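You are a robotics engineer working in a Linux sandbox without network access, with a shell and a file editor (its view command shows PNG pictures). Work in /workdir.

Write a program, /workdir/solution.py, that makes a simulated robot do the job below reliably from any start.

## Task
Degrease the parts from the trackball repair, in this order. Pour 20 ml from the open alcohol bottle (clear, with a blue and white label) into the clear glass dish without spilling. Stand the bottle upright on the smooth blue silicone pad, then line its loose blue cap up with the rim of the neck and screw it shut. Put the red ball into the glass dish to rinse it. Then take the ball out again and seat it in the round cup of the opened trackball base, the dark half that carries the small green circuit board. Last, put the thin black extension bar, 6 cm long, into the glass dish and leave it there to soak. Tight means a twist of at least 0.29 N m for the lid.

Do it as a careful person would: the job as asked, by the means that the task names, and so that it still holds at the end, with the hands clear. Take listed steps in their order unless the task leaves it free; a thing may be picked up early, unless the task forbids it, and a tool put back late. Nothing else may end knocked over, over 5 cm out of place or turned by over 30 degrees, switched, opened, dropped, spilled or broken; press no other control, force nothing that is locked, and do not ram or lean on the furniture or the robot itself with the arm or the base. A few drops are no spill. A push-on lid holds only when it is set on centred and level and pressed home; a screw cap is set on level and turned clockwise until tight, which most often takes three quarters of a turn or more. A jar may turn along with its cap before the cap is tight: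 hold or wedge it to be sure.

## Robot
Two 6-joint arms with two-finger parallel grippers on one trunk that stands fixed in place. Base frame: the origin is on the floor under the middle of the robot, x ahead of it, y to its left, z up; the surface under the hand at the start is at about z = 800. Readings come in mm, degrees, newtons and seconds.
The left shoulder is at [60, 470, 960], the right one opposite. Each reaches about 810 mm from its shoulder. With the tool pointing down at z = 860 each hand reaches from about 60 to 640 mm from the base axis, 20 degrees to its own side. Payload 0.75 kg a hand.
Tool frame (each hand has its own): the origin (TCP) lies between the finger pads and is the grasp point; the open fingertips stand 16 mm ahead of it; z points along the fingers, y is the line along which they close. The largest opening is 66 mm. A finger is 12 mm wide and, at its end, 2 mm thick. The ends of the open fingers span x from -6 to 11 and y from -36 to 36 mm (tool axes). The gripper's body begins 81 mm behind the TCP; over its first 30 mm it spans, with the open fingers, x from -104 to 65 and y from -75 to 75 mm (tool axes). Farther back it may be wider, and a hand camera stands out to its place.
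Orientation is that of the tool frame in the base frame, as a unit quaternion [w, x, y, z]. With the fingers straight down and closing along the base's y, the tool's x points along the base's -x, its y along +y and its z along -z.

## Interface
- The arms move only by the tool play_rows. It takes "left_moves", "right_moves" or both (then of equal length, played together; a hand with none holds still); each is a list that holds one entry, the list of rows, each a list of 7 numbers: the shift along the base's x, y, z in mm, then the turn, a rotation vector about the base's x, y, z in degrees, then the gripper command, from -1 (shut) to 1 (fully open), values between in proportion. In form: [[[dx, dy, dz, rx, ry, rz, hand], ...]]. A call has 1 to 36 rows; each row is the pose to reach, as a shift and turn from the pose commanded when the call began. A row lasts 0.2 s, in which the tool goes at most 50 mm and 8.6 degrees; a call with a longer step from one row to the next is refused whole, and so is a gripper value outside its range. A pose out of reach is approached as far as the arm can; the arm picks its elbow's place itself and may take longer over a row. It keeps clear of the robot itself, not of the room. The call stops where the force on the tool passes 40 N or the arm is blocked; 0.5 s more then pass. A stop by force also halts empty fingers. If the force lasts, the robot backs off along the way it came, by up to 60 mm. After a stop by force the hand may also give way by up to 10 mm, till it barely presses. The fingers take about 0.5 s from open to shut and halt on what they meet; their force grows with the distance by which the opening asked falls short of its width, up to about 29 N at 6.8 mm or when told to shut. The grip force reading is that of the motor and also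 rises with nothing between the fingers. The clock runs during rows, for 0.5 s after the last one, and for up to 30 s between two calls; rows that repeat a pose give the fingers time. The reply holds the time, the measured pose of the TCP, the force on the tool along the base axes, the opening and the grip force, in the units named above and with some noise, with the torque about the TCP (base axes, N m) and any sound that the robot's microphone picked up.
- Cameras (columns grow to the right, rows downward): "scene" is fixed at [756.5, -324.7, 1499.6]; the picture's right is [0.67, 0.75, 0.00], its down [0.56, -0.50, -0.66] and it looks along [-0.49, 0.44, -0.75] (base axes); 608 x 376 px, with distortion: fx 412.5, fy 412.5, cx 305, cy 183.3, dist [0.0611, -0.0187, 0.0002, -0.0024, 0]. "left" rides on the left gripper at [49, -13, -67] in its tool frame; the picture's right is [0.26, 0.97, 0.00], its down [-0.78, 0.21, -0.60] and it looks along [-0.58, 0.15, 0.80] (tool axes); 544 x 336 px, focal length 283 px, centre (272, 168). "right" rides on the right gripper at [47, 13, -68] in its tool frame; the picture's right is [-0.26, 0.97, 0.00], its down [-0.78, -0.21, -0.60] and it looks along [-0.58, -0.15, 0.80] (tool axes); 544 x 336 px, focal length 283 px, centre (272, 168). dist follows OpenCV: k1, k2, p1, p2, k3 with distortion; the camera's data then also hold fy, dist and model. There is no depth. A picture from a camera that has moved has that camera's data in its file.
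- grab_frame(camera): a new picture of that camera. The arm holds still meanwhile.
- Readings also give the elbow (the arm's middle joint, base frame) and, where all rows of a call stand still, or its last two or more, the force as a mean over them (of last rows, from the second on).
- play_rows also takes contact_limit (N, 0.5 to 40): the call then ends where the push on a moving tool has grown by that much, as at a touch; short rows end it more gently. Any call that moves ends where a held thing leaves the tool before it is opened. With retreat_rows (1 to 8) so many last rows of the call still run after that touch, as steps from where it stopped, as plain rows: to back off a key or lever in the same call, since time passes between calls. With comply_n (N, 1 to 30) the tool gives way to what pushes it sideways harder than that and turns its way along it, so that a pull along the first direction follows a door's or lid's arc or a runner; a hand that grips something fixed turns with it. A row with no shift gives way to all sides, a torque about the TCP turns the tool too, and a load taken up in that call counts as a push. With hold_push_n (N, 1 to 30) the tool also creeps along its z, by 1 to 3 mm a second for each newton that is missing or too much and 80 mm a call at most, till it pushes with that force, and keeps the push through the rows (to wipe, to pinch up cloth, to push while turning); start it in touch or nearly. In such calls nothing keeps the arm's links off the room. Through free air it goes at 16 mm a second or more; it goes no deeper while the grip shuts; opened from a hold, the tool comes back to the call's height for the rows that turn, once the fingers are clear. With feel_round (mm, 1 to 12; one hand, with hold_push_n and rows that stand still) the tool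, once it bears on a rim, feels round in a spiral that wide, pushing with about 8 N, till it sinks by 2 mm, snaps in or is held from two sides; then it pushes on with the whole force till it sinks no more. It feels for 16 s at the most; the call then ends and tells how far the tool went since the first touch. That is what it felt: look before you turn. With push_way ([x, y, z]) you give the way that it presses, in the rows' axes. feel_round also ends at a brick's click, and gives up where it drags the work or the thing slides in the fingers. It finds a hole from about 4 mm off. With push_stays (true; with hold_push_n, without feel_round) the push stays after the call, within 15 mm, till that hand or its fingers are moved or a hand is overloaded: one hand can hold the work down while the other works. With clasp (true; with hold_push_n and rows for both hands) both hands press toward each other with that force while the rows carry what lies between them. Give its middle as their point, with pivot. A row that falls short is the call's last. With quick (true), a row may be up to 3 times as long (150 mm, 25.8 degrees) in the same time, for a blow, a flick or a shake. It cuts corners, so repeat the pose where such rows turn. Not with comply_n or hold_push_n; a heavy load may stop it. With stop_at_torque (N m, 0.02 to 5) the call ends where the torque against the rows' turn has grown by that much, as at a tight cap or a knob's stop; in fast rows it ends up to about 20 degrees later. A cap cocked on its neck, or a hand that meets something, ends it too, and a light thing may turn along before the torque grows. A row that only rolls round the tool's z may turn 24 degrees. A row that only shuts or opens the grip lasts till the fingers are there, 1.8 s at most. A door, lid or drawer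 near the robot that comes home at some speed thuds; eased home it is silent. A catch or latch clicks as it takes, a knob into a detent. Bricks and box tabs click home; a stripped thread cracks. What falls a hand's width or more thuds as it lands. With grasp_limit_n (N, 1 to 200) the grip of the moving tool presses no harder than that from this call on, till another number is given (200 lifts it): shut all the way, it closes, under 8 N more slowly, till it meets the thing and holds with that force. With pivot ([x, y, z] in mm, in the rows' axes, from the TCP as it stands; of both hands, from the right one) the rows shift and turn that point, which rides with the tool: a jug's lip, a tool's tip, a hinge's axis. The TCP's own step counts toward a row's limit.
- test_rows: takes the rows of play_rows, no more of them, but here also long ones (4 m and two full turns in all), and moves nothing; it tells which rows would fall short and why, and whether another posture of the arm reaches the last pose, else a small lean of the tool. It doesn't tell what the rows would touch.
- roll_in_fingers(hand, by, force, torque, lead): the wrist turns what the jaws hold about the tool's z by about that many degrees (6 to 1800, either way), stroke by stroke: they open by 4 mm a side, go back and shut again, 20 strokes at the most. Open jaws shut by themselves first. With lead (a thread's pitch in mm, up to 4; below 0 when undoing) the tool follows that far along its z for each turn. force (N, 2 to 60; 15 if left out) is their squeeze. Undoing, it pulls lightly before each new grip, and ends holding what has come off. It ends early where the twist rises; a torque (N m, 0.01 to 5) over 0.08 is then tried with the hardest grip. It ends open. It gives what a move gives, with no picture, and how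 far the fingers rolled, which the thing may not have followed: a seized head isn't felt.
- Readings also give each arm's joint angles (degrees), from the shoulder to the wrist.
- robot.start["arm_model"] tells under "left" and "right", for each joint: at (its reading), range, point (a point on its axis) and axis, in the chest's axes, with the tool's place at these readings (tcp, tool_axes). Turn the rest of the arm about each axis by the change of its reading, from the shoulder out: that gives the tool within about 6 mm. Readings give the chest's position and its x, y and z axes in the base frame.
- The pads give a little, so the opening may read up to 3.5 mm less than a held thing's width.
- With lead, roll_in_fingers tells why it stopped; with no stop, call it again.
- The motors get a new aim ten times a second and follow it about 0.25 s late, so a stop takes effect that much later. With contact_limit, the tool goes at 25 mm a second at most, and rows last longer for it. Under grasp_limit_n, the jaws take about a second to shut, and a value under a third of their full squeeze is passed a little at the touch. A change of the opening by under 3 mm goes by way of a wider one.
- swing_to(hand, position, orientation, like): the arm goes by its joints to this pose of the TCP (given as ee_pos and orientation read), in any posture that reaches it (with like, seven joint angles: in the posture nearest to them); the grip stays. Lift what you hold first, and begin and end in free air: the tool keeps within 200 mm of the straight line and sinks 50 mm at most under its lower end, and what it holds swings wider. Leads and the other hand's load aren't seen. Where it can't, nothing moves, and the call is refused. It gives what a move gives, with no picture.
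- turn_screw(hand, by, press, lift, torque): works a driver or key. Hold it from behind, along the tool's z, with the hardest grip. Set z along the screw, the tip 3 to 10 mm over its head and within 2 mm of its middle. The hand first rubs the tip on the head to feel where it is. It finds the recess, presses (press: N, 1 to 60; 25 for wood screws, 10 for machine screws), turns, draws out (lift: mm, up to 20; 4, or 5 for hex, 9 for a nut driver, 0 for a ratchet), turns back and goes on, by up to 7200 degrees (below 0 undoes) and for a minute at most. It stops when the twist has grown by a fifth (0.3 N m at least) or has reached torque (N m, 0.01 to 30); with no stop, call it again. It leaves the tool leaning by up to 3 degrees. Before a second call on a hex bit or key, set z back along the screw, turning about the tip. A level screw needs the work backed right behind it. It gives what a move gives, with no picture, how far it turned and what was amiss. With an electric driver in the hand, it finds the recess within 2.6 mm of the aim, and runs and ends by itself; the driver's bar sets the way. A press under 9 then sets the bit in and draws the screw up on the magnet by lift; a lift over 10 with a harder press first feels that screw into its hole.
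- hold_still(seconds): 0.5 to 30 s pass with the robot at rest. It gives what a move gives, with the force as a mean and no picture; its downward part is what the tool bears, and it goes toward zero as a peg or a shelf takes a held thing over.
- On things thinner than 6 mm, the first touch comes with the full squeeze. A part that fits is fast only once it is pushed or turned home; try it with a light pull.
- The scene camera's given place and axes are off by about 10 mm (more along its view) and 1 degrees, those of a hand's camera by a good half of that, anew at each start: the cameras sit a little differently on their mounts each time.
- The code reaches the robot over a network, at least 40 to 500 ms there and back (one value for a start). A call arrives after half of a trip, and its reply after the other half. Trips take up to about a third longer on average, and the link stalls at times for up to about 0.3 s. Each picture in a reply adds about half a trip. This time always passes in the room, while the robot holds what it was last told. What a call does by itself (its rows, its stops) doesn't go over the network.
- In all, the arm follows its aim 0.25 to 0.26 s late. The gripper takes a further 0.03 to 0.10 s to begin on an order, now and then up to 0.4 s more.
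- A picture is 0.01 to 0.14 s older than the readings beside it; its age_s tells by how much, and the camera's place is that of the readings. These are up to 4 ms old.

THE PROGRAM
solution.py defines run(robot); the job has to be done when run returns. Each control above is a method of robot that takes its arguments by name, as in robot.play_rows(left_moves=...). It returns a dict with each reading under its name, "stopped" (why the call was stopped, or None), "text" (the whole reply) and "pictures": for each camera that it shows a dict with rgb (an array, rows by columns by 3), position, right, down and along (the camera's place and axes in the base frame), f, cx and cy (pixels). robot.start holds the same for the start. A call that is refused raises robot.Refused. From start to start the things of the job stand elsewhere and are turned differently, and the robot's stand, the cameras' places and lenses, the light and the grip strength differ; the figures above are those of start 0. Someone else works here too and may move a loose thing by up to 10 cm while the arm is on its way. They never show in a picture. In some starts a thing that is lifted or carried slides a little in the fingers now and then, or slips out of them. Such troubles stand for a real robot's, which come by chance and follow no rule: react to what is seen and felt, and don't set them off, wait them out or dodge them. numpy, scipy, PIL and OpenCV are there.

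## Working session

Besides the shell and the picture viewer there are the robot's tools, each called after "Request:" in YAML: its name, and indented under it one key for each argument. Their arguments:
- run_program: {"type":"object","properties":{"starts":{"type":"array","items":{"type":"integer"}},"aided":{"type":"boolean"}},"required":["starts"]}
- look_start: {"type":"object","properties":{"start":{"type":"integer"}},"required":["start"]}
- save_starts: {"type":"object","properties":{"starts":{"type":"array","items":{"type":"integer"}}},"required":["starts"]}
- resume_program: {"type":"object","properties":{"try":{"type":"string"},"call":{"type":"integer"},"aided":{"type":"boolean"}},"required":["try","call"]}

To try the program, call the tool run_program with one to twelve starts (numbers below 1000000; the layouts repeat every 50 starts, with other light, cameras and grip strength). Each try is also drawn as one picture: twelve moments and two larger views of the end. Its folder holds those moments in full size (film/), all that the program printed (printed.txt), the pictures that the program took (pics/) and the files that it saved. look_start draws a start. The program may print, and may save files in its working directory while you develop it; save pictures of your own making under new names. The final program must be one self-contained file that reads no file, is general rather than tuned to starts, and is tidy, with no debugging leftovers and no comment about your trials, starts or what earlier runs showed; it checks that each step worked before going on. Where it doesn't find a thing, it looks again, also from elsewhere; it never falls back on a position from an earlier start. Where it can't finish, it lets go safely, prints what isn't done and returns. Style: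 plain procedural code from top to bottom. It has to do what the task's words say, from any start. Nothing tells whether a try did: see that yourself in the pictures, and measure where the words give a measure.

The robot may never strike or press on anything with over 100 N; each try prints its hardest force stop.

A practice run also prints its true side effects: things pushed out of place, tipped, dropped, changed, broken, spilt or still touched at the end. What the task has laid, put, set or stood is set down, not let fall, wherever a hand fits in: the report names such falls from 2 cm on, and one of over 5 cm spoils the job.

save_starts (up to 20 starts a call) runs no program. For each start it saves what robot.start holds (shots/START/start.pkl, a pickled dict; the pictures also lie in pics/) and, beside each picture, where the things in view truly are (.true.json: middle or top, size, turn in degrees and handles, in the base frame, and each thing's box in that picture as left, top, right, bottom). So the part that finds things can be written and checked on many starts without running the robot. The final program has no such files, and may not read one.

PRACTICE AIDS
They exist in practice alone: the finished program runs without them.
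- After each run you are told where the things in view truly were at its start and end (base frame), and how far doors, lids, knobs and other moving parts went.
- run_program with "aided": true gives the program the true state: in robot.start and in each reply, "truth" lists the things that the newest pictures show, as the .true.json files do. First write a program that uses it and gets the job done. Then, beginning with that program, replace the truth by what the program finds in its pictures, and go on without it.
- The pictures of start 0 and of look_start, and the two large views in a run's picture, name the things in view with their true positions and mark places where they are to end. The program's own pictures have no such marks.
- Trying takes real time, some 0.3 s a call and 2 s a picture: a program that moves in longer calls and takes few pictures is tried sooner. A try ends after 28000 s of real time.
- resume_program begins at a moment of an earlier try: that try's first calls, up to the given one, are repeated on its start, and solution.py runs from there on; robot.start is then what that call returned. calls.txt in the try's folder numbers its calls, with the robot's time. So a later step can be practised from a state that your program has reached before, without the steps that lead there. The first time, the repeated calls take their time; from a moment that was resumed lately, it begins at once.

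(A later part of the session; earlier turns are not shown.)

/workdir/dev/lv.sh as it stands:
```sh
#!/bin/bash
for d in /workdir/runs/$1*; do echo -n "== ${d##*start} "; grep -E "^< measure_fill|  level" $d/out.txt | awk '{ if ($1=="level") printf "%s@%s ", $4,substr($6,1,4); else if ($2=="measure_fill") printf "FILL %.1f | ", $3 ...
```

Request:
run_program:
  starts: [450,453,454,457,459,461,463,464,467,470,471,472]
  aided: true

```text
start 450: the program ran to its end; ended at 772 s after 431 calls; force stops 0; side effects: none; picture: runs/042_start450/film.png
truly, at the start (base frame, mm): alcohol bottle middle [317.0, 31.0, 854.0], turned 1.0 degrees; glass dish middle [400.0, -87.0, 811.0], turned -70.0 degrees; blue silicone pad top [420.0, 150.0, 803.0], turned -90.0 degrees; red trackball ball middle [500.0, -190.0, 824.0], turned -90.0 degrees; trackball's ball cup top [591.0, 45.0, 807.0], turned -90.0 degrees; black extension bar middle [558.0, -50.0, 807.0], turned -90.0 degrees; blue silicone pad middle [420.0, 150.0, 801.0], turned -90.0 degrees; lid middle [460.0, 20.0, 808.0], turned -90.0 degrees; small white dish middle [500.0, -190.0, 810.0], turned -90.0 degrees; battery test button middle [512.0, -250.0, 819.0], slid to -0.0 (shut 0.0, open 2.0); trackball base middle [614.0, 29.0, 814.0], turned -90.0 degrees; battery tester middle [550.0, -250.0, 816.0], turned -90.0 degrees; green grid mat middle [651.0, 99.0, 801.0], turned -90.0 degrees; steel crocodile clip middle [685.0, 150.0, 813.0], turned -90.0 degrees; grey and purple screwdriver middle [645.0, -84.0, 814.0], turned 97.0 degrees; scroll wheel middle [702.0, 68.0, 821.0], turned to 0.0 degrees (shut 0.0, open 360.0)
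truly, at the end (base frame, mm): alcohol bottle middle [415.0, 140.0, 857.0], turned -22.0 degrees; glass dish middle [400.0, -87.0, 811.0], turned -70.0 degrees; blue silicone pad top [421.0, 150.0, 803.0], turned -90.0 degrees; red trackball ball middle [591.0, 46.0, 824.0], turned -48.0 degrees; trackball's ball cup top [591.0, 46.0, 807.0], turned -90.0 degrees; black extension bar middle [400.0, -86.0, 808.0], turned -73.0 degrees; lid middle [415.0, 140.0, 907.0], turned 32.0 degrees; battery test button middle [512.0, -250.0, 819.0], slid to -0.0 (shut 0.0, open 2.0); blue silicone pad middle [421.0, 150.0, 801.0], turned -90.0 degrees; cooling fan rotor middle [560.0, -390.0, 810.0], turned to -0.0 degrees (shut 0.0, open 360.0); small cooling fan middle [560.0, -390.0, 809.0], turned -90.0 degrees; small white dish middle [500.0, -190.0, 810.0], turned -90.0 degrees; charge button middle [540.0, -550.0, 825.0], slid to -0.0 (shut 0.0, open 2.0); battery tester middle [550.0, -250.0, 816.0], turned -90.0 degrees; left charger contact middle [568.0, -516.0, 834.0], slid to -0.0 (shut 0.0, open 3.0); right charger contact middle [568.0, -544.0, 834.0], slid to -0.0 (shut 0.0, open 3.0)
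truly, parts that move: battery test button slides from 0 (shut) to 2 (open) mm: -0 at the start, -0 to -0 on the way, -0 at the end; scroll wheel turns from 0 (shut) to 360 (open) degrees: 0 at the start, 0 to 0 on the way, 0 at the end; cooling fan rotor turns from 0 (shut) to 360 (open) degrees: -0 at the start, -0 to -0 on the way, -0 at the end; charge button slides from 0 (shut) to 2 (open) mm: -0 at the start, -0 to -0 on the way, -0 at the end; left charger contact slides from 0 (shut) to 3 (open) mm: -0 at the start, -0 to -0 on the way, -0 at the end; right charger contact slides from 0 (shut) to 3 (open) mm: -0 at the start, -0 to -0 on the way, -0 at the end; crocodile clip jaw turns from 0 (shut) to 24 (open) degrees: -0 at the start, -0 to -0 on the way, -0 at the end; battery tester contact slides from 0 (shut) to 3 (open) mm: -0 at the start, -0 to -0 on the way, -0 at the end
Poured 19.8 ml.
The job is done.

start 453: the program ran to its end; ended at 809 s after 451 calls; force stops 0; side effects: none; picture: runs/042_start453/film.png
truly, at the start (base frame, mm): alcohol bottle middle [254.0, 117.0, 854.0], turned -110.0 degrees; glass dish middle [391.0, -109.0, 811.0], turned 12.0 degrees; blue silicone pad top [420.0, 200.0, 803.0], turned -90.0 degrees; red trackball ball middle [500.0, -140.0, 824.0], turned -90.0 degrees; trackball's ball cup top [591.0, 95.0, 807.0], turned -90.0 degrees; black extension bar middle [558.0, 0.0, 807.0], turned -90.0 degrees; small white dish middle [500.0, -140.0, 810.0], turned -90.0 degrees; battery test button middle [512.0, -200.0, 819.0], slid to -0.0 (shut 0.0, open 2.0); blue silicone pad middle [420.0, 200.0, 801.0], turned -90.0 degrees; lid middle [460.0, 70.0, 808.0], turned -90.0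 degrees; battery tester middle [550.0, -200.0, 816.0], turned -90.0 degrees; grey and purple screwdriver middle [645.0, -34.0, 814.0], turned 97.0 degrees; cooling fan rotor middle [560.0, -340.0, 810.0], turned to -0.0 degrees (shut 0.0, open 360.0); small cooling fan middle [560.0, -340.0, 809.0], turned -90.0 degrees; trackball base middle [614.0, 79.0, 814.0], turned -90.0 degrees; steel screw dish middle [665.0, -235.0, 809.0], turned -90.0 degrees
truly, at the end (base frame, mm): alcohol bottle middle [406.0, 178.0, 857.0], turned -129.0 degrees; glass dish middle [391.0, -109.0, 811.0], turned 12.0 degrees; blue silicone pad top [420.0, 200.0, 803.0], turned -90.0 degrees; red trackball ball middle [594.0, 99.0, 824.0], turned -63.0 degrees; trackball's ball cup top [594.0, 99.0, 807.0], turned -94.0 degrees; black extension bar middle [387.0, -113.0, 808.0], turned -73.0 degrees; lid middle [406.0, 178.0, 907.0], turned 10.0 degrees; blue silicone pad middle [420.0, 200.0, 801.0], turned -90.0 degrees; charge button middle [540.0, -500.0, 825.0], slid to -0.0 (shut 0.0, open 2.0); battery test button middle [512.0, -200.0, 819.0], slid to -0.0 (shut 0.0, open 2.0); cooling fan rotor middle [560.0, -340.0, 810.0], turned to -0.0 degrees (shut 0.0, open 360.0); small cooling fan middle [560.0, -340.0, 809.0], turned -90.0 degrees; battery charger middle [570.0, -480.0, 819.0], turned -90.0 degrees; small white dish middle [500.0, -140.0, 810.0], turned -90.0 degrees; rechargeable battery middle [516.0, -600.0, 811.0], turned -90.0 degrees; battery tester middle [550.0, -200.0, 816.0], turned -90.0 degrees
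truly, parts that move: battery test button slides from 0 (shut) to 2 (open) mm: -0 at the start, -0 to -0 on the way, -0 at the end; cooling fan rotor turns from 0 (shut) to 360 (open) degrees: -0 at the start, -0 to -0 on the way, -0 at the end; charge button slides from 0 (shut) to 2 (open) mm: -0 at the start, -0 to -0 on the way, -0 at the end; scroll wheel turns from 0 (shut) to 360 (open) degrees: 0 at the start, 0 to 0 on the way, 0 at the end; battery tester contact slides from 0 (shut) to 3 (open) mm: -0 at the start, -0 to -0 on the way, -0 at the end; button board screw turns from 0 (shut) to 360 (open) degrees: 360 at the start, 360 to 360 on the way, 360 at the end; crocodile clip jaw turns from 0 (shut) to 24 (open) degrees: -0 at the start, -0 to -0 on the way, -0 at the end; red tactile button slides from 0 (shut) to 0 (open) mm: -0 at the start, -0 to -0 on the way, -0 at the end
Poured 20.3 ml.
The job is done.

start 454: the program ran to its end; ended at 750 s after 419 calls; force stops 0; side effects: none; picture: runs/042_start454/film.png
truly, at the start (base frame, mm): alcohol bottle middle [296.0, -36.0, 854.0], turned 4.0 degrees; glass dish middle [376.0, -146.0, 811.0], turned 64.0 degrees; blue silicone pad top [420.0, 150.0, 803.0], turned -90.0 degrees; red trackball ball middle [500.0, -190.0, 824.0], turned -90.0 degrees; trackball's ball cup top [591.0, 45.0, 807.0], turned -90.0 degrees; black extension bar middle [558.0, -50.0, 807.0], turned -90.0 degrees; small white dish middle [500.0, -190.0, 810.0], turned -90.0 degrees; blue silicone pad middle [420.0, 150.0, 801.0], turned -90.0 degrees; battery test button middle [512.0, -250.0, 819.0], slid to -0.0 (shut 0.0, open 2.0); lid middle [460.0, 20.0, 808.0], turned -90.0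 degrees; battery tester contact middle [548.0, -250.0, 828.0], slid to -0.0 (shut 0.0, open 3.0); battery tester middle [550.0, -250.0, 816.0], turned -90.0 degrees; grey and purple screwdriver middle [645.0, -84.0, 814.0], turned 97.0 degrees; trackball base middle [614.0, 29.0, 814.0], turned -90.0 degrees; steel screw dish middle [665.0, -285.0, 809.0], turned -90.0 degrees; 2.2 mm cross screwdriver bit middle [702.0, -77.0, 813.0], turned 97.0 degrees
truly, at the end (base frame, mm): alcohol bottle middle [417.0, 141.0, 857.0], turned -3.0 degrees; glass dish middle [419.0, -58.0, 811.0], turned 65.0 degrees; blue silicone pad top [421.0, 150.0, 803.0], turned -90.0 degrees; red trackball ball middle [591.0, 45.0, 824.0], turned -21.0 degrees; trackball's ball cup top [591.0, 45.0, 807.0], turned -90.0 degrees; black extension bar middle [419.0, -54.0, 808.0], turned -71.0 degrees; lid middle [417.0, 141.0, 907.0], turned 11.0 degrees; battery test button middle [512.0, -250.0, 819.0], slid to -0.0 (shut 0.0, open 2.0); blue silicone pad middle [421.0, 150.0, 801.0], turned -90.0 degrees; cooling fan rotor middle [560.0, -390.0, 810.0], turned to -0.0 degrees (shut 0.0, open 360.0); small cooling fan middle [560.0, -390.0, 809.0], turned -90.0 degrees; battery tester contact middle [548.0, -250.0, 828.0], slid to -0.0 (shut 0.0, open 3.0); small white dish middle [500.0, -190.0, 810.0], turned -90.0 degrees; battery tester middle [550.0, -250.0, 816.0], turned -90.0 degrees
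truly, parts that move: battery test button slides from 0 (shut) to 2 (open) mm: -0 at the start, -0 to -0 on the way, -0 at the end; battery tester contact slides from 0 (shut) to 3 (open) mm: -0 at the start, -0 to -0 on the way, -0 at the end; charge button slides from 0 (shut) to 2 (open) mm: -0 at the start, -0 to -0 on the way, -0 at the end; crocodile clip jaw turns from 0 (shut) to 24 (open) degrees: -0 at the start, -0 to -0 on the way, -0 at the end; scroll wheel turns from 0 (shut) to 360 (open) degrees: 0 at the start, 0 to 0 on the way, 0 at the end; cooling fan rotor turns from 0 (shut) to 360 (open) degrees: -0 at the start, -0 to -0 on the way, -0 at the end; button board screw turns from 0 (shut) to 360 (open) degrees: 360 at the start, 360 to 360 on the way, 360 at the end; red tactile button slides from 0 (shut) to 0 (open) mm: -0 at the start, -0 to -0 on the way, -0 at the end
Poured 20.2 ml.
The job is done.

start 457: the program ran to its end; ended at 1110 s after 564 calls; force stops 0; side effects: none; picture: runs/042_start457/film.png
truly, at the start (base frame, mm): alcohol bottle middle [297.0, -11.0, 854.0], turned -60.0 degrees; glass dish middle [352.0, -186.0, 811.0], turned -24.0 degrees; blue silicone pad top [420.0, 100.0, 803.0], turned -90.0 degrees; red trackball ball middle [500.0, -240.0, 824.0], turned -90.0 degrees; trackball's ball cup top [591.0, -5.0, 807.0], turned -90.0 degrees; black extension bar middle [558.0, -100.0, 807.0], turned -90.0 degrees; small white dish middle [500.0, -240.0, 810.0], turned -90.0 degrees; battery test button middle [512.0, -300.0, 819.0], slid to -0.0 (shut 0.0, open 2.0); lid middle [460.0, -30.0, 808.0], turned -90.0 degrees; battery tester middle [550.0, -300.0, 816.0], turned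 -90.0 degrees; blue silicone pad middle [420.0, 100.0, 801.0], turned -90.0 degrees; grey and purple screwdriver middle [645.0, -134.0, 814.0], turned 97.0 degrees; cooling fan rotor middle [560.0, -440.0, 810.0], turned to -0.0 degrees (shut 0.0, open 360.0); small cooling fan middle [560.0, -440.0, 809.0], turned -90.0 degrees; trackball base middle [614.0, -21.0, 814.0], turned -90.0 degrees; steel screw dish middle [665.0, -335.0, 809.0], turned -90.0 degrees
truly, at the end (base frame, mm): alcohol bottle middle [424.0, 103.0, 857.0], turned -77.0 degrees; glass dish middle [353.0, -185.0, 811.0], turned -24.0 degrees; blue silicone pad top [421.0, 100.0, 803.0], turned -90.0 degrees; red trackball ball middle [593.0, -7.0, 824.0], turned -87.0 degrees; trackball's ball cup top [593.0, -7.0, 807.0], turned -90.0 degrees; black extension bar middle [353.0, -186.0, 808.0], turned -76.0 degrees; lid middle [424.0, 103.0, 907.0], turned -2.0 degrees; battery test button middle [512.0, -300.0, 819.0], slid to -0.0 (shut 0.0, open 2.0); small white dish middle [500.0, -240.0, 810.0], turned -90.0 degrees; battery tester middle [550.0, -300.0, 816.0], turned -90.0 degrees; cooling fan rotor middle [560.0, -440.0, 810.0], turned to -0.0 degrees (shut 0.0, open 360.0); small cooling fan middle [560.0, -440.0, 809.0], turned -90.0 degrees; blue silicone pad middle [421.0, 100.0, 801.0], turned -90.0 degrees; charge button middle [540.0, -600.0, 825.0], slid to -0.0 (shut 0.0, open 2.0)
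truly, parts that move: battery test button slides from 0 (shut) to 2 (open) mm: -0 at the start, -0 to -0 on the way, -0 at the end; cooling fan rotor turns from 0 (shut) to 360 (open) degrees: -0 at the start, -0 to -0 on the way, -0 at the end; charge button slides from 0 (shut) to 2 (open) mm: -0 at the start, -0 to -0 on the way, -0 at the end; scroll wheel turns from 0 (shut) to 360 (open) degrees: 0 at the start, 0 to 0 on the way, 0 at the end; battery tester contact slides from 0 (shut) to 3 (open) mm: -0 at the start, -0 to -0 on the way, -0 at the end; crocodile clip jaw turns from 0 (shut) to 24 (open) degrees: -0 at the start, -0 to -0 on the way, -0 at the end; button board screw turns from 0 (shut) to 360 (open) degrees: 360 at the start, 360 to 360 on the way, 360 at the end; near board screw turns from 0 (shut) to 360 (open) degrees: 360 at the start, 360 to 360 on the way, 360 at the end
Poured 19.9 ml.
The job is done.

start 459: the program ran to its end; ended at 869 s after 440 calls; force stops 0; side effects: none; picture: runs/042_start459/film.png
truly, at the start (base frame, mm): alcohol bottle middle [264.0, 23.0, 854.0], turned 80.0 degrees; glass dish middle [362.0, -157.0, 811.0], turned -152.0 degrees; blue silicone pad top [420.0, 150.0, 803.0], turned -90.0 degrees; red trackball ball middle [500.0, -190.0, 824.0], turned -90.0 degrees; trackball's ball cup top [591.0, 45.0, 807.0], turned -90.0 degrees; black extension bar middle [558.0, -50.0, 807.0], turned -90.0 degrees; small white dish middle [500.0, -190.0, 810.0], turned -90.0 degrees; battery test button middle [512.0, -250.0, 819.0], slid to -0.0 (shut 0.0, open 2.0); lid middle [460.0, 20.0, 808.0], turned -90.0 degrees; blue silicone pad middle [420.0, 150.0, 801.0],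 turned -90.0 degrees; battery tester middle [550.0, -250.0, 816.0], turned -90.0 degrees; grey and purple screwdriver middle [645.0, -84.0, 814.0], turned 97.0 degrees; trackball base middle [614.0, 29.0, 814.0], turned -90.0 degrees; cooling fan rotor middle [560.0, -390.0, 810.0], turned to -0.0 degrees (shut 0.0, open 360.0); small cooling fan middle [560.0, -390.0, 809.0], turned -90.0 degrees; steel screw dish middle [665.0, -285.0, 809.0], turned -90.0 degrees
truly, at the end (base frame, mm): alcohol bottle middle [417.0, 147.0, 857.0], turned 66.0 degrees; glass dish middle [363.0, -157.0, 811.0], turned -152.0 degrees; blue silicone pad top [420.0, 150.0, 803.0], turned -90.0 degrees; red trackball ball middle [591.0, 45.0, 824.0], turned -51.0 degrees; trackball's ball cup top [591.0, 45.0, 807.0], turned -90.0 degrees; black extension bar middle [365.0, -155.0, 808.0], turned -73.0 degrees; lid middle [417.0, 147.0, 907.0], turned 16.0 degrees; battery test button middle [512.0, -250.0, 819.0], slid to -0.0 (shut 0.0, open 2.0); blue silicone pad middle [420.0, 150.0, 801.0], turned -90.0 degrees; cooling fan rotor middle [560.0, -390.0, 810.0], turned to -0.0 degrees (shut 0.0, open 360.0); small cooling fan middle [560.0, -390.0, 809.0], turned -90.0 degrees; small white dish middle [500.0, -190.0, 810.0], turned -90.0 degrees; battery tester middle [550.0, -250.0, 816.0], turned -90.0 degrees; charge button middle [540.0, -550.0, 825.0], slid to -0.0 (shut 0.0, open 2.0); battery charger middle [570.0, -530.0, 819.0], turned -90.0 degrees
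truly, parts that move: battery test button slides from 0 (shut) to 2 (open) mm: -0 at the start, -0 to -0 on the way, -0 at the end; cooling fan rotor turns from 0 (shut) to 360 (open) degrees: -0 at the start, -0 to -0 on the way, -0 at the end; charge button slides from 0 (shut) to 2 (open) mm: -0 at the start, -0 to -0 on the way, -0 at the end; scroll wheel turns from 0 (shut) to 360 (open) degrees: 0 at the start, 0 to 0 on the way, 0 at the end; crocodile clip jaw turns from 0 (shut) to 24 (open) degrees: -0 at the start, -0 to -0 on the way, -0 at the end; battery tester contact slides from 0 (shut) to 3 (open) mm: -0 at the start, -0 to -0 on the way, -0 at the end; button board screw turns from 0 (shut) to 360 (open) degrees: 360 at the start, 360 to 360 on the way, 360 at the end; right silver button slides from 0 (shut) to 0 (open) mm: -0 at the start, -0 to -0 on the way, -0 at the end
Poured 19.8 ml.
The job is done.

start 461: the program ran to its end; ended at 797 s after 413 calls; force stops 0; side effects: none; picture: runs/042_start461/film.png
truly, at the start (base frame, mm): alcohol bottle middle [304.0, 108.0, 854.0], turned 137.0 degrees; glass dish middle [361.0, -143.0, 811.0], turned 115.0 degrees; blue silicone pad top [420.0, 150.0, 803.0], turned -90.0 degrees; red trackball ball middle [500.0, -190.0, 824.0], turned -90.0 degrees; trackball's ball cup top [591.0, 45.0, 807.0], turned -90.0 degrees; black extension bar middle [558.0, -50.0, 807.0], turned -90.0 degrees; blue silicone pad middle [420.0, 150.0, 801.0], turned -90.0 degrees; lid middle [460.0, 20.0, 808.0], turned -90.0 degrees; small white dish middle [500.0, -190.0, 810.0], turned -90.0 degrees; trackball base middle [614.0, 29.0, 814.0], turned -90.0 degrees; battery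 test button middle [512.0, -250.0, 819.0], slid to -0.0 (shut 0.0, open 2.0); green grid mat middle [651.0, 99.0, 801.0], turned -90.0 degrees; battery tester middle [550.0, -250.0, 816.0], turned -90.0 degrees; small nut socket middle [685.0, 131.0, 815.0], turned -90.0 degrees; crocodile clip jaw middle [685.0, 147.0, 816.0], turned to -0.0 degrees (shut 0.0, open 24.0); steel crocodile clip middle [685.0, 150.0, 813.0], turned -90.0 degrees
truly, at the end (base frame, mm): alcohol bottle middle [413.0, 139.0, 857.0], turned 124.0 degrees; glass dish middle [361.0, -143.0, 811.0], turned 115.0 degrees; blue silicone pad top [421.0, 150.0, 803.0], turned -90.0 degrees; red trackball ball middle [592.0, 47.0, 824.0], turned -45.0 degrees; trackball's ball cup top [592.0, 47.0, 807.0], turned -91.0 degrees; black extension bar middle [357.0, -146.0, 808.0], turned -72.0 degrees; lid middle [413.0, 139.0, 907.0], turned 13.0 degrees; battery test button middle [512.0, -250.0, 819.0], slid to -0.0 (shut 0.0, open 2.0); blue silicone pad middle [421.0, 150.0, 801.0], turned -90.0 degrees; cooling fan rotor middle [560.0, -390.0, 810.0], turned to -0.0 degrees (shut 0.0, open 360.0); small cooling fan middle [560.0, -390.0, 809.0], turned -90.0 degrees; small white dish middle [500.0, -190.0, 810.0], turned -90.0 degrees; battery tester middle [550.0, -250.0, 816.0], turned -90.0 degrees; battery charger middle [570.0, -530.0, 819.0], turned -90.0 degrees
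truly, parts that move: battery test button slides from 0 (shut) to 2 (open) mm: -0 at the start, -0 to -0 on the way, -0 at the end; crocodile clip jaw turns from 0 (shut) to 24 (open) degrees: -0 at the start, -0 to -0 on the way, -0 at the end; cooling fan rotor turns from 0 (shut) to 360 (open) degrees: -0 at the start, -0 to -0 on the way, -0 at the end; scroll wheel turns from 0 (shut) to 360 (open) degrees: 0 at the start, 0 to 0 on the way, 0 at the end; battery tester contact slides from 0 (shut) to 3 (open) mm: -0 at the start, -0 to -0 on the way, -0 at the end; button board screw turns from 0 (shut) to 360 (open) degrees: 360 at the start, 360 to 360 on the way, 360 at the end; left silver button slides from 0 (shut) to 0 (open) mm: -0 at the start, -0 to -0 on the way, -0 at the end; red tactile button slides from 0 (shut) to 0 (open) mm: -0 at the start, -0 to -0 on the way, -0 at the end
Poured 20.5 ml.
The job is done.

start 463: the program ran to its end; ended at 851 s after 437 calls; force stops 0; side effects: none; picture: runs/042_start463/film.png
truly, at the start (base frame, mm): alcohol bottle middle [312.0, 138.0, 854.0], turned 120.0 degrees; glass dish middle [381.0, -140.0, 811.0], turned -33.0 degrees; blue silicone pad top [420.0, 150.0, 803.0], turned -90.0 degrees; red trackball ball middle [500.0, -190.0, 824.0], turned -90.0 degrees; trackball's ball cup top [591.0, 45.0, 807.0], turned -90.0 degrees; black extension bar middle [558.0, -50.0, 807.0], turned -90.0 degrees; blue silicone pad middle [420.0, 150.0, 801.0], turned -90.0 degrees; small white dish middle [500.0, -190.0, 810.0], turned -90.0 degrees; battery test button middle [512.0, -250.0, 819.0], slid to -0.0 (shut 0.0, open 2.0); lid middle [460.0, 20.0, 808.0], turned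 -90.0 degrees; battery tester middle [550.0, -250.0, 816.0], turned -90.0 degrees; grey and purple screwdriver middle [645.0, -84.0, 814.0], turned 97.0 degrees; cooling fan rotor middle [560.0, -390.0, 810.0], turned to -0.0 degrees (shut 0.0, open 360.0); small cooling fan middle [560.0, -390.0, 809.0], turned -90.0 degrees
truly, at the end (base frame, mm): alcohol bottle middle [415.0, 143.0, 857.0], turned 106.0 degrees; glass dish middle [382.0, -139.0, 811.0], turned -33.0 degrees; blue silicone pad top [420.0, 151.0, 803.0], turned -90.0 degrees; red trackball ball middle [592.0, 44.0, 824.0], turned -53.0 degrees; trackball's ball cup top [592.0, 44.0, 807.0], turned -90.0 degrees; black extension bar middle [386.0, -139.0, 808.0], turned -73.0 degrees; lid middle [415.0, 143.0, 907.0], turned 15.0 degrees; battery test button middle [512.0, -250.0, 819.0], slid to -0.0 (shut 0.0, open 2.0); blue silicone pad middle [420.0, 151.0, 801.0], turned -90.0 degrees; cooling fan rotor middle [560.0, -390.0, 810.0], turned to -0.0 degrees (shut 0.0, open 360.0); small cooling fan middle [560.0, -390.0, 809.0], turned -90.0 degrees; small white dish middle [500.0, -190.0, 810.0], turned -90.0 degrees; battery tester middle [550.0, -250.0, 816.0], turned -90.0 degrees
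truly, parts that move: battery test button slides from 0 (shut) to 2 (open) mm: -0 at the start, -0 to -0 on the way, -0 at the end; cooling fan rotor turns from 0 (shut) to 360 (open) degrees: -0 at the start, -0 to -0 on the way, -0 at the end; scroll wheel turns from 0 (shut) to 360 (open) degrees: 0 at the start, 0 to 0 on the way, 0 at the end; crocodile clip jaw turns from 0 (shut) to 24 (open) degrees: -0 at the start, -0 to -0 on the way, -0 at the end; battery tester contact slides from 0 (shut) to 3 (open) mm: -0 at the start, -0 to -0 on the way, -0 at the end; button board screw turns from 0 (shut) to 360 (open) degrees: 360 at the start, 360 to 360 on the way, 360 at the end; left silver button slides from 0 (shut) to 0 (open) mm: -0 at the start, -0 to -0 on the way, -0 at the end; red tactile button slides from 0 (shut) to 0 (open) mm: -0 at the start, -0 to -0 on the way, -0 at the end
Poured 19.9 ml.
The job is done.

start 464: the program ran to its end; ended at 780 s after 438 calls; force stops 0; side effects: none; picture: runs/042_start464/film.png
truly, at the start (base frame, mm): alcohol bottle middle [291.0, 78.0, 854.0], turned -65.0 degrees; glass dish middle [348.0, -110.0, 811.0], turned -64.0 degrees; blue silicone pad top [420.0, 150.0, 803.0], turned -90.0 degrees; red trackball ball middle [500.0, -190.0, 824.0], turned -90.0 degrees; trackball's ball cup top [591.0, 45.0, 807.0], turned -90.0 degrees; black extension bar middle [558.0, -50.0, 807.0], turned -90.0 degrees; blue silicone pad middle [420.0, 150.0, 801.0], turned -90.0 degrees; lid middle [460.0, 20.0, 808.0], turned -90.0 degrees; small white dish middle [500.0, -190.0, 810.0], turned -90.0 degrees; battery test button middle [512.0, -250.0, 819.0], slid to -0.0 (shut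 0.0, open 2.0); battery tester middle [550.0, -250.0, 816.0], turned -90.0 degrees; trackball base middle [614.0, 29.0, 814.0], turned -90.0 degrees; grey and purple screwdriver middle [645.0, -84.0, 814.0], turned 97.0 degrees; green grid mat middle [651.0, 99.0, 801.0], turned -90.0 degrees; small nut socket middle [685.0, 131.0, 815.0], turned -90.0 degrees; crocodile clip jaw middle [685.0, 147.0, 816.0], turned to -0.0 degrees (shut 0.0, open 24.0)
truly, at the end (base frame, mm): alcohol bottle middle [418.0, 141.0, 857.0], turned -79.0 degrees; glass dish middle [349.0, -109.0, 811.0], turned -64.0 degrees; blue silicone pad top [421.0, 150.0, 803.0], turned -90.0 degrees; red trackball ball middle [592.0, 44.0, 824.0], turned -84.0 degrees; trackball's ball cup top [592.0, 44.0, 807.0], turned -90.0 degrees; black extension bar middle [349.0, -111.0, 808.0], turned -69.0 degrees; lid middle [418.0, 141.0, 907.0], turned 20.0 degrees; battery test button middle [512.0, -250.0, 819.0], slid to -0.0 (shut 0.0, open 2.0); blue silicone pad middle [421.0, 150.0, 801.0], turned -90.0 degrees; cooling fan rotor middle [560.0, -390.0, 810.0], turned to -0.0 degrees (shut 0.0, open 360.0); small cooling fan middle [560.0, -390.0, 809.0], turned -90.0 degrees; small white dish middle [500.0, -190.0, 810.0], turned -90.0 degrees; battery tester middle [550.0, -250.0, 816.0], turned -90.0 degrees; battery charger middle [570.0, -530.0, 819.0], turned -90.0 degrees
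truly, parts that move: battery test button slides from 0 (shut) to 2 (open) mm: -0 at the start, -0 to -0 on the way, -0 at the end; crocodile clip jaw turns from 0 (shut) to 24 (open) degrees: -0 at the start, -0 to -0 on the way, -0 at the end; cooling fan rotor turns from 0 (shut) to 360 (open) degrees: -0 at the start, -0 to -0 on the way, -0 at the end; scroll wheel turns from 0 (shut) to 360 (open) degrees: 0 at the start, 0 to 0 on the way, 0 at the end; battery tester contact slides from 0 (shut) to 3 (open) mm: -0 at the start, -0 to -0 on the way, -0 at the end; button board screw turns from 0 (shut) to 360 (open) degrees: 360 at the start, 360 to 360 on the way, 360 at the end; red tactile button slides from 0 (shut) to 0 (open) mm: -0 at the start, -0 to -0 on the way, -0 at the end; far board screw turns from 0 (shut) to 360 (open) degrees: 360 at the start, 360 to 360 on the way, 360 at the end
Poured 19.8 ml.
The job is done.

start 467: the program ran to its end; ended at 867 s after 410 calls; force stops 0; side effects: none; picture: runs/042_start467/film.png
truly, at the start (base frame, mm): alcohol bottle middle [240.0, -64.0, 854.0], turned 1.0 degrees; glass dish middle [391.0, -173.0, 811.0], turned -51.0 degrees; blue silicone pad top [420.0, 100.0, 803.0], turned -90.0 degrees; red trackball ball middle [500.0, -240.0, 824.0], turned -90.0 degrees; trackball's ball cup top [591.0, -5.0, 807.0], turned -90.0 degrees; black extension bar middle [558.0, -100.0, 807.0], turned -90.0 degrees; small white dish middle [500.0, -240.0, 810.0], turned -90.0 degrees; battery test button middle [512.0, -300.0, 819.0], slid to -0.0 (shut 0.0, open 2.0); battery tester middle [550.0, -300.0, 816.0], turned -90.0 degrees; lid middle [460.0, -30.0, 808.0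], turned -90.0 degrees; blue silicone pad middle [420.0, 100.0, 801.0], turned -90.0 degrees; grey and purple screwdriver middle [645.0, -134.0, 814.0], turned 97.0 degrees; cooling fan rotor middle [560.0, -440.0, 810.0], turned to -0.0 degrees (shut 0.0, open 360.0); small cooling fan middle [560.0, -440.0, 809.0], turned -90.0 degrees; trackball base middle [614.0, -21.0, 814.0], turned -90.0 degrees; steel screw dish middle [665.0, -335.0, 809.0], turned -90.0 degrees
truly, at the end (base frame, mm): alcohol bottle middle [422.0, 103.0, 857.0], turned -11.0 degrees; glass dish middle [391.0, -174.0, 811.0], turned -51.0 degrees; blue silicone pad top [421.0, 100.0, 803.0], turned -90.0 degrees; red trackball ball middle [593.0, -9.0, 824.0], turned -75.0 degrees; trackball's ball cup top [593.0, -9.0, 807.0], turned -89.0 degrees; black extension bar middle [391.0, -171.0, 808.0], turned -78.0 degrees; lid middle [422.0, 103.0, 907.0], turned -22.0 degrees; battery test button middle [512.0, -300.0, 819.0], slid to -0.0 (shut 0.0, open 2.0); small white dish middle [500.0, -240.0, 810.0], turned -90.0 degrees; battery tester middle [550.0, -300.0, 816.0], turned -90.0 degrees; cooling fan rotor middle [560.0, -440.0, 810.0], turned to -0.0 degrees (shut 0.0, open 360.0); small cooling fan middle [560.0, -440.0, 809.0], turned -90.0 degrees; blue silicone pad middle [421.0, 100.0, 801.0], turned -90.0 degrees; charge button middle [540.0, -600.0, 825.0], slid to -0.0 (shut 0.0, open 2.0)
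truly, parts that move: battery test button slides from 0 (shut) to 2 (open) mm: -0 at the start, -0 to -0 on the way, -0 at the end; cooling fan rotor turns from 0 (shut) to 360 (open) degrees: -0 at the start, -0 to -0 on the way, -0 at the end; charge button slides from 0 (shut) to 2 (open) mm: -0 at the start, -0 to -0 on the way, -0 at the end; scroll wheel turns from 0 (shut) to 360 (open) degrees: 0 at the start, 0 to 0 on the way, 0 at the end; crocodile clip jaw turns from 0 (shut) to 24 (open) degrees: -0 at the start, -0 to -0 on the way, -0 at the end; battery tester contact slides from 0 (shut) to 3 (open) mm: -0 at the start, -0 to -0 on the way, -0 at the end; button board screw turns from 0 (shut) to 360 (open) degrees: 360 at the start, 360 to 360 on the way, 360 at the end; near board screw turns from 0 (shut) to 360 (open) degrees: 360 at the start, 360 to 360 on the way, 360 at the end
Poured 19.8 ml.
The job is done.

start 470: the program ran to its end; ended at 1013 s after 465 calls; force stops 0; side effects: none; picture: runs/042_start470/film.png
truly, at the start (base frame, mm): alcohol bottle middle [324.0, 168.0, 854.0], turned 163.0 degrees; glass dish middle [388.0, -176.0, 811.0], turned -90.0 degrees; blue silicone pad top [420.0, 200.0, 803.0], turned -90.0 degrees; red trackball ball middle [500.0, -140.0, 824.0], turned -90.0 degrees; trackball's ball cup top [591.0, 95.0, 807.0], turned -90.0 degrees; black extension bar middle [558.0, 0.0, 807.0], turned -90.0 degrees; blue silicone pad middle [420.0, 200.0, 801.0], turned -90.0 degrees; small white dish middle [500.0, -140.0, 810.0], turned -90.0 degrees; battery test button middle [512.0, -200.0, 819.0], slid to -0.0 (shut 0.0, open 2.0); lid middle [460.0, 70.0, 808.0],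 turned -90.0 degrees; battery tester middle [550.0, -200.0, 816.0], turned -90.0 degrees; cooling fan rotor middle [560.0, -340.0, 810.0], turned to -0.0 degrees (shut 0.0, open 360.0); small cooling fan middle [560.0, -340.0, 809.0], turned -90.0 degrees; grey and purple screwdriver middle [645.0, -34.0, 814.0], turned 97.0 degrees; trackball base middle [614.0, 79.0, 814.0], turned -90.0 degrees; steel screw dish middle [665.0, -235.0, 809.0], turned -90.0 degrees
truly, at the end (base frame, mm): alcohol bottle middle [412.0, 178.0, 857.0], turned 142.0 degrees; glass dish middle [388.0, -176.0, 811.0], turned -90.0 degrees; blue silicone pad top [420.0, 200.0, 803.0], turned -90.0 degrees; red trackball ball middle [592.0, 99.0, 824.0], turned 114.0 degrees; trackball's ball cup top [592.0, 99.0, 807.0], turned -92.0 degrees; black extension bar middle [387.0, -178.0, 808.0], turned -78.0 degrees; lid middle [412.0, 178.0, 907.0], turned 28.0 degrees; blue silicone pad middle [420.0, 200.0, 801.0], turned -90.0 degrees; charge button middle [540.0, -500.0, 825.0], slid to -0.0 (shut 0.0, open 2.0); battery test button middle [512.0, -200.0, 819.0], slid to -0.0 (shut 0.0, open 2.0); cooling fan rotor middle [560.0, -340.0, 810.0], turned to -0.0 degrees (shut 0.0, open 360.0); small cooling fan middle [560.0, -340.0, 809.0], turned -90.0 degrees; battery charger middle [570.0, -480.0, 819.0], turned -90.0 degrees; small white dish middle [500.0, -140.0, 810.0], turned -90.0 degrees; rechargeable battery middle [516.0, -600.0, 811.0], turned -90.0 degrees; battery tester middle [550.0, -200.0, 816.0], turned -90.0 degrees
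truly, parts that move: battery test button slides from 0 (shut) to 2 (open) mm: -0 at the start, -0 to -0 on the way, -0 at the end; cooling fan rotor turns from 0 (shut) to 360 (open) degrees: -0 at the start, -0 to -0 on the way, -0 at the end; charge button slides from 0 (shut) to 2 (open) mm: -0 at the start, -0 to -0 on the way, -0 at the end; scroll wheel turns from 0 (shut) to 360 (open) degrees: 0 at the start, 0 to 0 on the way, 0 at the end; battery tester contact slides from 0 (shut) to 3 (open) mm: -0 at the start, -0 to -0 on the way, -0 at the end; crocodile clip jaw turns from 0 (shut) to 24 (open) degrees: -0 at the start, -0 to -0 on the way, -0 at the end; button board screw turns from 0 (shut) to 360 (open) degrees: 360 at the start, 360 to 360 on the way, 360 at the end; red tactile button slides from 0 (shut) to 0 (open) mm: -0 at the start, -0 to -0 on the way, -0 at the end
Poured 20.1 ml.
The job is done.

start 471: the program ran to its end; ended at 795 s after 424 calls; force stops 0; side effects: none; picture: runs/042_start471/film.png
truly, at the start (base frame, mm): alcohol bottle middle [276.0, 129.0, 854.0], turned -45.0 degrees; glass dish middle [391.0, -49.0, 811.0], turned -26.0 degrees; blue silicone pad top [420.0, 200.0, 803.0], turned -90.0 degrees; red trackball ball middle [500.0, -140.0, 824.0], turned -90.0 degrees; trackball's ball cup top [591.0, 95.0, 807.0], turned -90.0 degrees; black extension bar middle [558.0, 0.0, 807.0], turned -90.0 degrees; blue silicone pad middle [420.0, 200.0, 801.0], turned -90.0 degrees; lid middle [460.0, 70.0, 808.0], turned -90.0 degrees; small white dish middle [500.0, -140.0, 810.0], turned -90.0 degrees; battery test button middle [512.0, -200.0, 819.0], slid to -0.0 (shut 0.0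, open 2.0); trackball base middle [614.0, 79.0, 814.0], turned -90.0 degrees; green grid mat middle [651.0, 149.0, 801.0], turned -90.0 degrees; small nut socket middle [685.0, 228.0, 815.0], turned -90.0 degrees; crocodile clip jaw middle [685.0, 197.0, 816.0], turned to -0.0 degrees (shut 0.0, open 24.0); steel crocodile clip middle [685.0, 199.0, 813.0], turned -90.0 degrees; small nut socket middle [685.0, 180.0, 815.0], turned -90.0 degrees
truly, at the end (base frame, mm): alcohol bottle middle [407.0, 179.0, 857.0], turned -61.0 degrees; glass dish middle [391.0, -49.0, 811.0], turned -26.0 degrees; blue silicone pad top [420.0, 200.0, 803.0], turned -90.0 degrees; red trackball ball middle [592.0, 96.0, 824.0], turned -7.0 degrees; trackball's ball cup top [592.0, 96.0, 807.0], turned -90.0 degrees; black extension bar middle [389.0, -49.0, 808.0], turned -69.0 degrees; lid middle [407.0, 179.0, 907.0], turned 14.0 degrees; blue silicone pad middle [420.0, 200.0, 801.0], turned -90.0 degrees; charge button middle [540.0, -500.0, 825.0], slid to -0.0 (shut 0.0, open 2.0); battery test button middle [512.0, -200.0, 819.0], slid to -0.0 (shut 0.0, open 2.0); cooling fan rotor middle [560.0, -340.0, 810.0], turned to -0.0 degrees (shut 0.0, open 360.0); left charger contact middle [568.0, -466.0, 834.0], slid to -0.0 (shut 0.0, open 3.0); small cooling fan middle [560.0, -340.0, 809.0], turned -90.0 degrees; right charger contact middle [568.0, -494.0, 834.0], slid to -0.0 (shut 0.0, open 3.0); battery charger middle [570.0, -480.0, 819.0], turned -90.0 degrees; small white dish middle [500.0, -140.0, 810.0], turned -90.0 degrees
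truly, parts that move: battery test button slides from 0 (shut) to 2 (open) mm: -0 at the start, -0 to -0 on the way, -0 at the end; crocodile clip jaw turns from 0 (shut) to 24 (open) degrees: -0 at the start, -0 to -0 on the way, -0 at the end; charge button slides from 0 (shut) to 2 (open) mm: -0 at the start, -0 to -0 on the way, -0 at the end; cooling fan rotor turns from 0 (shut) to 360 (open) degrees: -0 at the start, -0 to -0 on the way, -0 at the end; left charger contact slides from 0 (shut) to 3 (open) mm: -0 at the start, -0 to -0 on the way, -0 at the end; right charger contact slides from 0 (shut) to 3 (open) mm: -0 at the start, -0 to -0 on the way, -0 at the end; scroll wheel turns from 0 (shut) to 360 (open) degrees: 0 at the start, 0 to 0 on the way, 0 at the end; battery tester contact slides from 0 (shut) to 3 (open) mm: -0 at the start, -0 to -0 on the way, -0 at the end
Poured 19.5 ml.
The job is done.

start 472: the program ran to its end; ended at 883 s after 434 calls; force stops 0; side effects: none; picture: runs/042_start472/film.png
truly, at the start (base frame, mm): alcohol bottle middle [368.0, 44.0, 854.0], turned 12.0 degrees; glass dish middle [326.0, -118.0, 811.0], turned -31.0 degrees; blue silicone pad top [420.0, 150.0, 803.0], turned -90.0 degrees; red trackball ball middle [500.0, -190.0, 824.0], turned -90.0 degrees; trackball's ball cup top [591.0, 45.0, 807.0], turned -90.0 degrees; black extension bar middle [558.0, -50.0, 807.0], turned -90.0 degrees; blue silicone pad middle [420.0, 150.0, 801.0], turned -90.0 degrees; small white dish middle [500.0, -190.0, 810.0], turned -90.0 degrees; lid middle [460.0, 20.0, 808.0], turned -90.0 degrees; battery test button middle [512.0, -250.0, 819.0], slid to -0.0 (shut 0.0, open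 2.0); battery tester contact middle [548.0, -250.0, 828.0], slid to -0.0 (shut 0.0, open 3.0); battery tester middle [550.0, -250.0, 816.0], turned -90.0 degrees; grey and purple screwdriver middle [645.0, -84.0, 814.0], turned 97.0 degrees; trackball base middle [614.0, 29.0, 814.0], turned -90.0 degrees; cooling fan rotor middle [560.0, -390.0, 810.0], turned to -0.0 degrees (shut 0.0, open 360.0); small cooling fan middle [560.0, -390.0, 809.0], turned -90.0 degrees
truly, at the end (base frame, mm): alcohol bottle middle [416.0, 143.0, 857.0], turned 9.0 degrees; glass dish middle [326.0, -118.0, 811.0], turned -31.0 degrees; blue silicone pad top [421.0, 150.0, 803.0], turned -90.0 degrees; red trackball ball middle [591.0, 45.0, 824.0], turned -4.0 degrees; trackball's ball cup top [591.0, 45.0, 807.0], turned -90.0 degrees; black extension bar middle [327.0, -119.0, 808.0], turned -67.0 degrees; lid middle [416.0, 143.0, 907.0], turned 15.0 degrees; battery test button middle [512.0, -250.0, 819.0], slid to -0.0 (shut 0.0, open 2.0); blue silicone pad middle [421.0, 150.0, 801.0], turned -90.0 degrees; battery tester contact middle [548.0, -250.0, 828.0], slid to -0.0 (shut 0.0, open 3.0); cooling fan rotor middle [560.0, -390.0, 810.0], turned to -0.0 degrees (shut 0.0, open 360.0); small cooling fan middle [560.0, -390.0, 809.0], turned -90.0 degrees; small white dish middle [500.0, -190.0, 810.0], turned -90.0 degrees; battery tester middle [550.0, -250.0, 816.0], turned -90.0 degrees; charge button middle [540.0, -550.0, 825.0], slid to -0.0 (shut 0.0, open 2.0); battery charger middle [570.0, -530.0, 819.0], turned -90.0 degrees
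truly, parts that move: battery test button slides from 0 (shut) to 2 (open) mm: -0 at the start, -0 to -0 on the way, -0 at the end; battery tester contact slides from 0 (shut) to 3 (open) mm: -0 at the start, -0 to -0 on the way, -0 at the end; cooling fan rotor turns from 0 (shut) to 360 (open) degrees: -0 at the start, -0 to -0 on the way, -0 at the end; charge button slides from 0 (shut) to 2 (open) mm: -0 at the start, -0 to -0 on the way, -0 at the end; scroll wheel turns from 0 (shut) to 360 (open) degrees: 0 at the start, 0 to 0 on the way, 0 at the end; crocodile clip jaw turns from 0 (shut) to 24 (open) degrees: -0 at the start, -0 to -0 on the way, -0 at the end; button board screw turns from 0 (shut) to 360 (open) degrees: 360 at the start, 360 to 360 on the way, 360 at the end; red tactile button slides from 0 (shut) to 0 (open) mm: -0 at the start, -0 to -0 on the way, -0 at the end
Poured 19.7 ml.
The job is done.
```

```bash
cd /workdir/dev && python3 s.py 042; ./lv.sh 042 | sed -E 's/(FILL [0-9.]+ \|).* ([0-9.]+@[0-9.]+ [0-9.]+@[0-9.]+ FILL)/\1 \2/'; grep "^> [0-9]" ../runs/042_start457/out.txt | awk '{printf "%s:%s ",$2,$4}'; echo; ./lv.sh 042_start457; grep "search" ../runs/042_start457/out.txt | cut -c1-70 | awk 'NR>7' | head -70
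```

```text
== 042_start450 Poured 19.8 ml. The job is done.  78.17 kin 77.80
== 042_start453 Poured 20.3 ml. The job is done.  78.48 kin 77.93
   moved: 396 carry trackball base [2 3 0]
== 042_start454 Poured 20.2 ml. The job is done.  78.42 kin 77.69
   moved: 52 measure_fill glass dish [18 36  0]; 53 measure_fill glass dish [ 8 16  0]; 54 measure_fill glass dish [17 36  0]
== 042_start457 Poured 19.9 ml. The job is done.  78.31 kin 81.20
   moved: 509 carry trackball base [ 2 -2  0]
== 042_start459 Poured 19.8 ml. The job is done.  78.31 kin 78.29
== 042_start461 Poured 20.5 ml. The job is done.  78.04 kin 77.85
== 042_start463 Poured 19.9 ml. The job is done.  78.53 kin 78.13
== 042_start464 Poured 19.8 ml. The job is done.  77.70 kin 76.66
== 042_start467 Poured 19.8 ml. The job is done.  78.19 kin 77.91
   moved: 356 carry trackball base [ 2 -3  0]
== 042_start470 Poured 20.1 ml. The job is done.  78.21 kin 78.43
   moved: 408 carry trackball base [1 3 0]
== 042_start471 Poured 19.5 ml. The job is done.  78.29 kin 78.18
== 042_start472 Poured 19.7 ml. The job is done.  78.13 kin 77.90
== 450 FILL 78.8 | 19.8@81.0 19.8@81.0 FILL 58.1 | 
== 453 FILL 78.6 | 20.3@81.8 20.3@81.8 FILL 58.3 | 
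== 454 FILL 78.6 | 20.1@81.2 20.3@81.2 FILL 58.9 | 
== 457 FILL 78.6 | 19.3@80.2 19.3@80.2 FILL 59.4 | 
== 459 FILL 78.0 | 19.8@81.0 19.8@81.0 FILL 58.1 | 
== 461 FILL 78.3 | 20.3@80.3 20.6@80.2 FILL 58.1 | 
== 463 FILL 78.3 | 20.1@80.3 19.8@80.3 FILL 58.3 | 
== 464 FILL 78.8 | 19.8@81.0 19.8@81.0 FILL 58.9 | 
== 467 FILL 78.8 | 19.8@80.2 19.8@80.2 FILL 58.9 | 
== 470 FILL 78.6 | 20.1@81.0 20.1@80.9 FILL 58.1 | 
== 471 FILL 78.6 | 19.5@80.5 19.5@80.6 FILL 59.7 | 
== 472 FILL 79.1 | 19.8@81.0 19.5@80.9 FILL 58.6 | 
0:survey 47:pour 47:measure_fill 66:take_bottle 79:tip_out 108:watch_tilt 115:watch_tilt 120:watch_tilt 164:stand_bottle 191:measure_fill 207:take_bottle 219:tip_out 252:watch_tilt 259:watch_tilt 264:watch_tilt 317:stand_bottle 344:measure_fill 352:stand_on_pad 360:screw_cap 360:cap_on_bottle 365:take_cap 386:steady_bottle 393:set_cap_on 406:screw_stroke 448:cap_on_bottle 453:rinse_ball 467:carry 485:seat_ball 499:carry 517:soak_bar 539:carry 558:clear_hands 
== 457 FILL 78.6 | 0.0@64.1 0.0@79.9 11.4@77.8 11.4@77.8 11.4@78.6 11.6@78.6 11.6@79.7 11.1@79.7 11.4@80.5 11.4@80.5 11.9@81.2 11.6@81.2 FILL 66.9 | 11.1@63.8 11.6@80.2 13.5@77.9 13.2@77.9 17.7@78.9 17.4@78.9 17.4@79.1 17.2@79.1 17.2@79.4 17.4@79.4 17.7@79.9 17.7@79.8 18.5@80.0 18.5@80.0 19.3@80.2 19.3@80.2 FILL 59.4 | 
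  search 63 pad 1 1.00[414 98] 0.49[418 124] 0.47[418 72] 0.42[414 44]
  search 66 dish 1 1.00[350 -186] 0.24[388 -162] 0.22[324 -288] 0.22[4
  search 69 bottle 1 0.45[292 -13] 0.25[318 -23] 0.21[354 7] 0.21[304 
  search 194 bottle 1 0.40[416 102] 0.21[378 -40] 0.20[372 14] 0.19[39
  search 204 pad 1 0.99[417 102] 0.47[417 76] 0.47[419 128] 0.44[419 2
  search 207 dish 1 1.00[350 -186] 0.25[388 -158] 0.24[440 -96] 0.23[3
  search 210 bottle 1 0.41[416 102] 0.21[370 12] 0.20[392 76] 0.20[376
  search 347 bottle 1 0.40[421 102] 0.21[379 -40] 0.21[373 12] 0.19[33
  search 357 pad 1 0.98[421 102] 0.47[419 76] 0.47[417 128] 0.44[415 2
  search 360 bottle 1 0.41[419 102] 0.21[371 12] 0.20[377 -38] 0.19[39
  search 363 bottle 1 0.42[420 102] 0.20[372 12] 0.20[378 -38] 0.18[39
  search 370 cap 1 0.92[460 -28] 0.58[376 68] 0.57[374 38] 0.48[464 38
  search 451 bottle 1 0.43[422 104] 0.31[492 180] 0.27[456 142] 0.20[3
  search 456 dish 1 1.00[350 -186] 0.27[388 -160] 0.23[304 -252] 0.23[
  search 459 ball 1 1.00[498 -238] 0.09[562 -338] 0.01[478 -292] 0.01[
  search 482 dish 1 1.00[349 -186] 0.28[387 -158] 0.24[367 -220] 0.24[
  search 485 ball 1 1.00[347 -184] 0.01[373 -186] 0.00[363 -80] 0.00[3
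  search 488 base 1 0.97[588 -4] 0.63[666 -44] 0.62[596 -58] 0.60[580 
  search 491 ball 1 1.00[347 -184] 0.03[373 -182] 0.00[287 -262] 0.00[
  search 514 base 1 0.81[586 -6] 0.67[616 -64] 0.62[584 -32] 0.61[610 
  search 517 ball 1 1.00[592 -9] 0.54[602 -133] 0.37[630 -129] 0.15[57
  search 520 dish 1 1.00[350 -186] 0.23[388 -160] 0.23[310 -192] 0.23[
  search 523 bar 1 0.88[556 -98] 0.76[564 -324] 0.75[626 -125]
  search 526 bar 1 0.89[557 -101] 0.67[630 -145] 0.63[466 10] 0.59[599
  search 555 dish 1 1.00[351 -184] 0.31[387 -162] 0.25[309 -192] 0.24[
  search 558 bar 1 0.92[351 -187] 0.57[397 -202] 0.56[306 -181] 0.49[3
```

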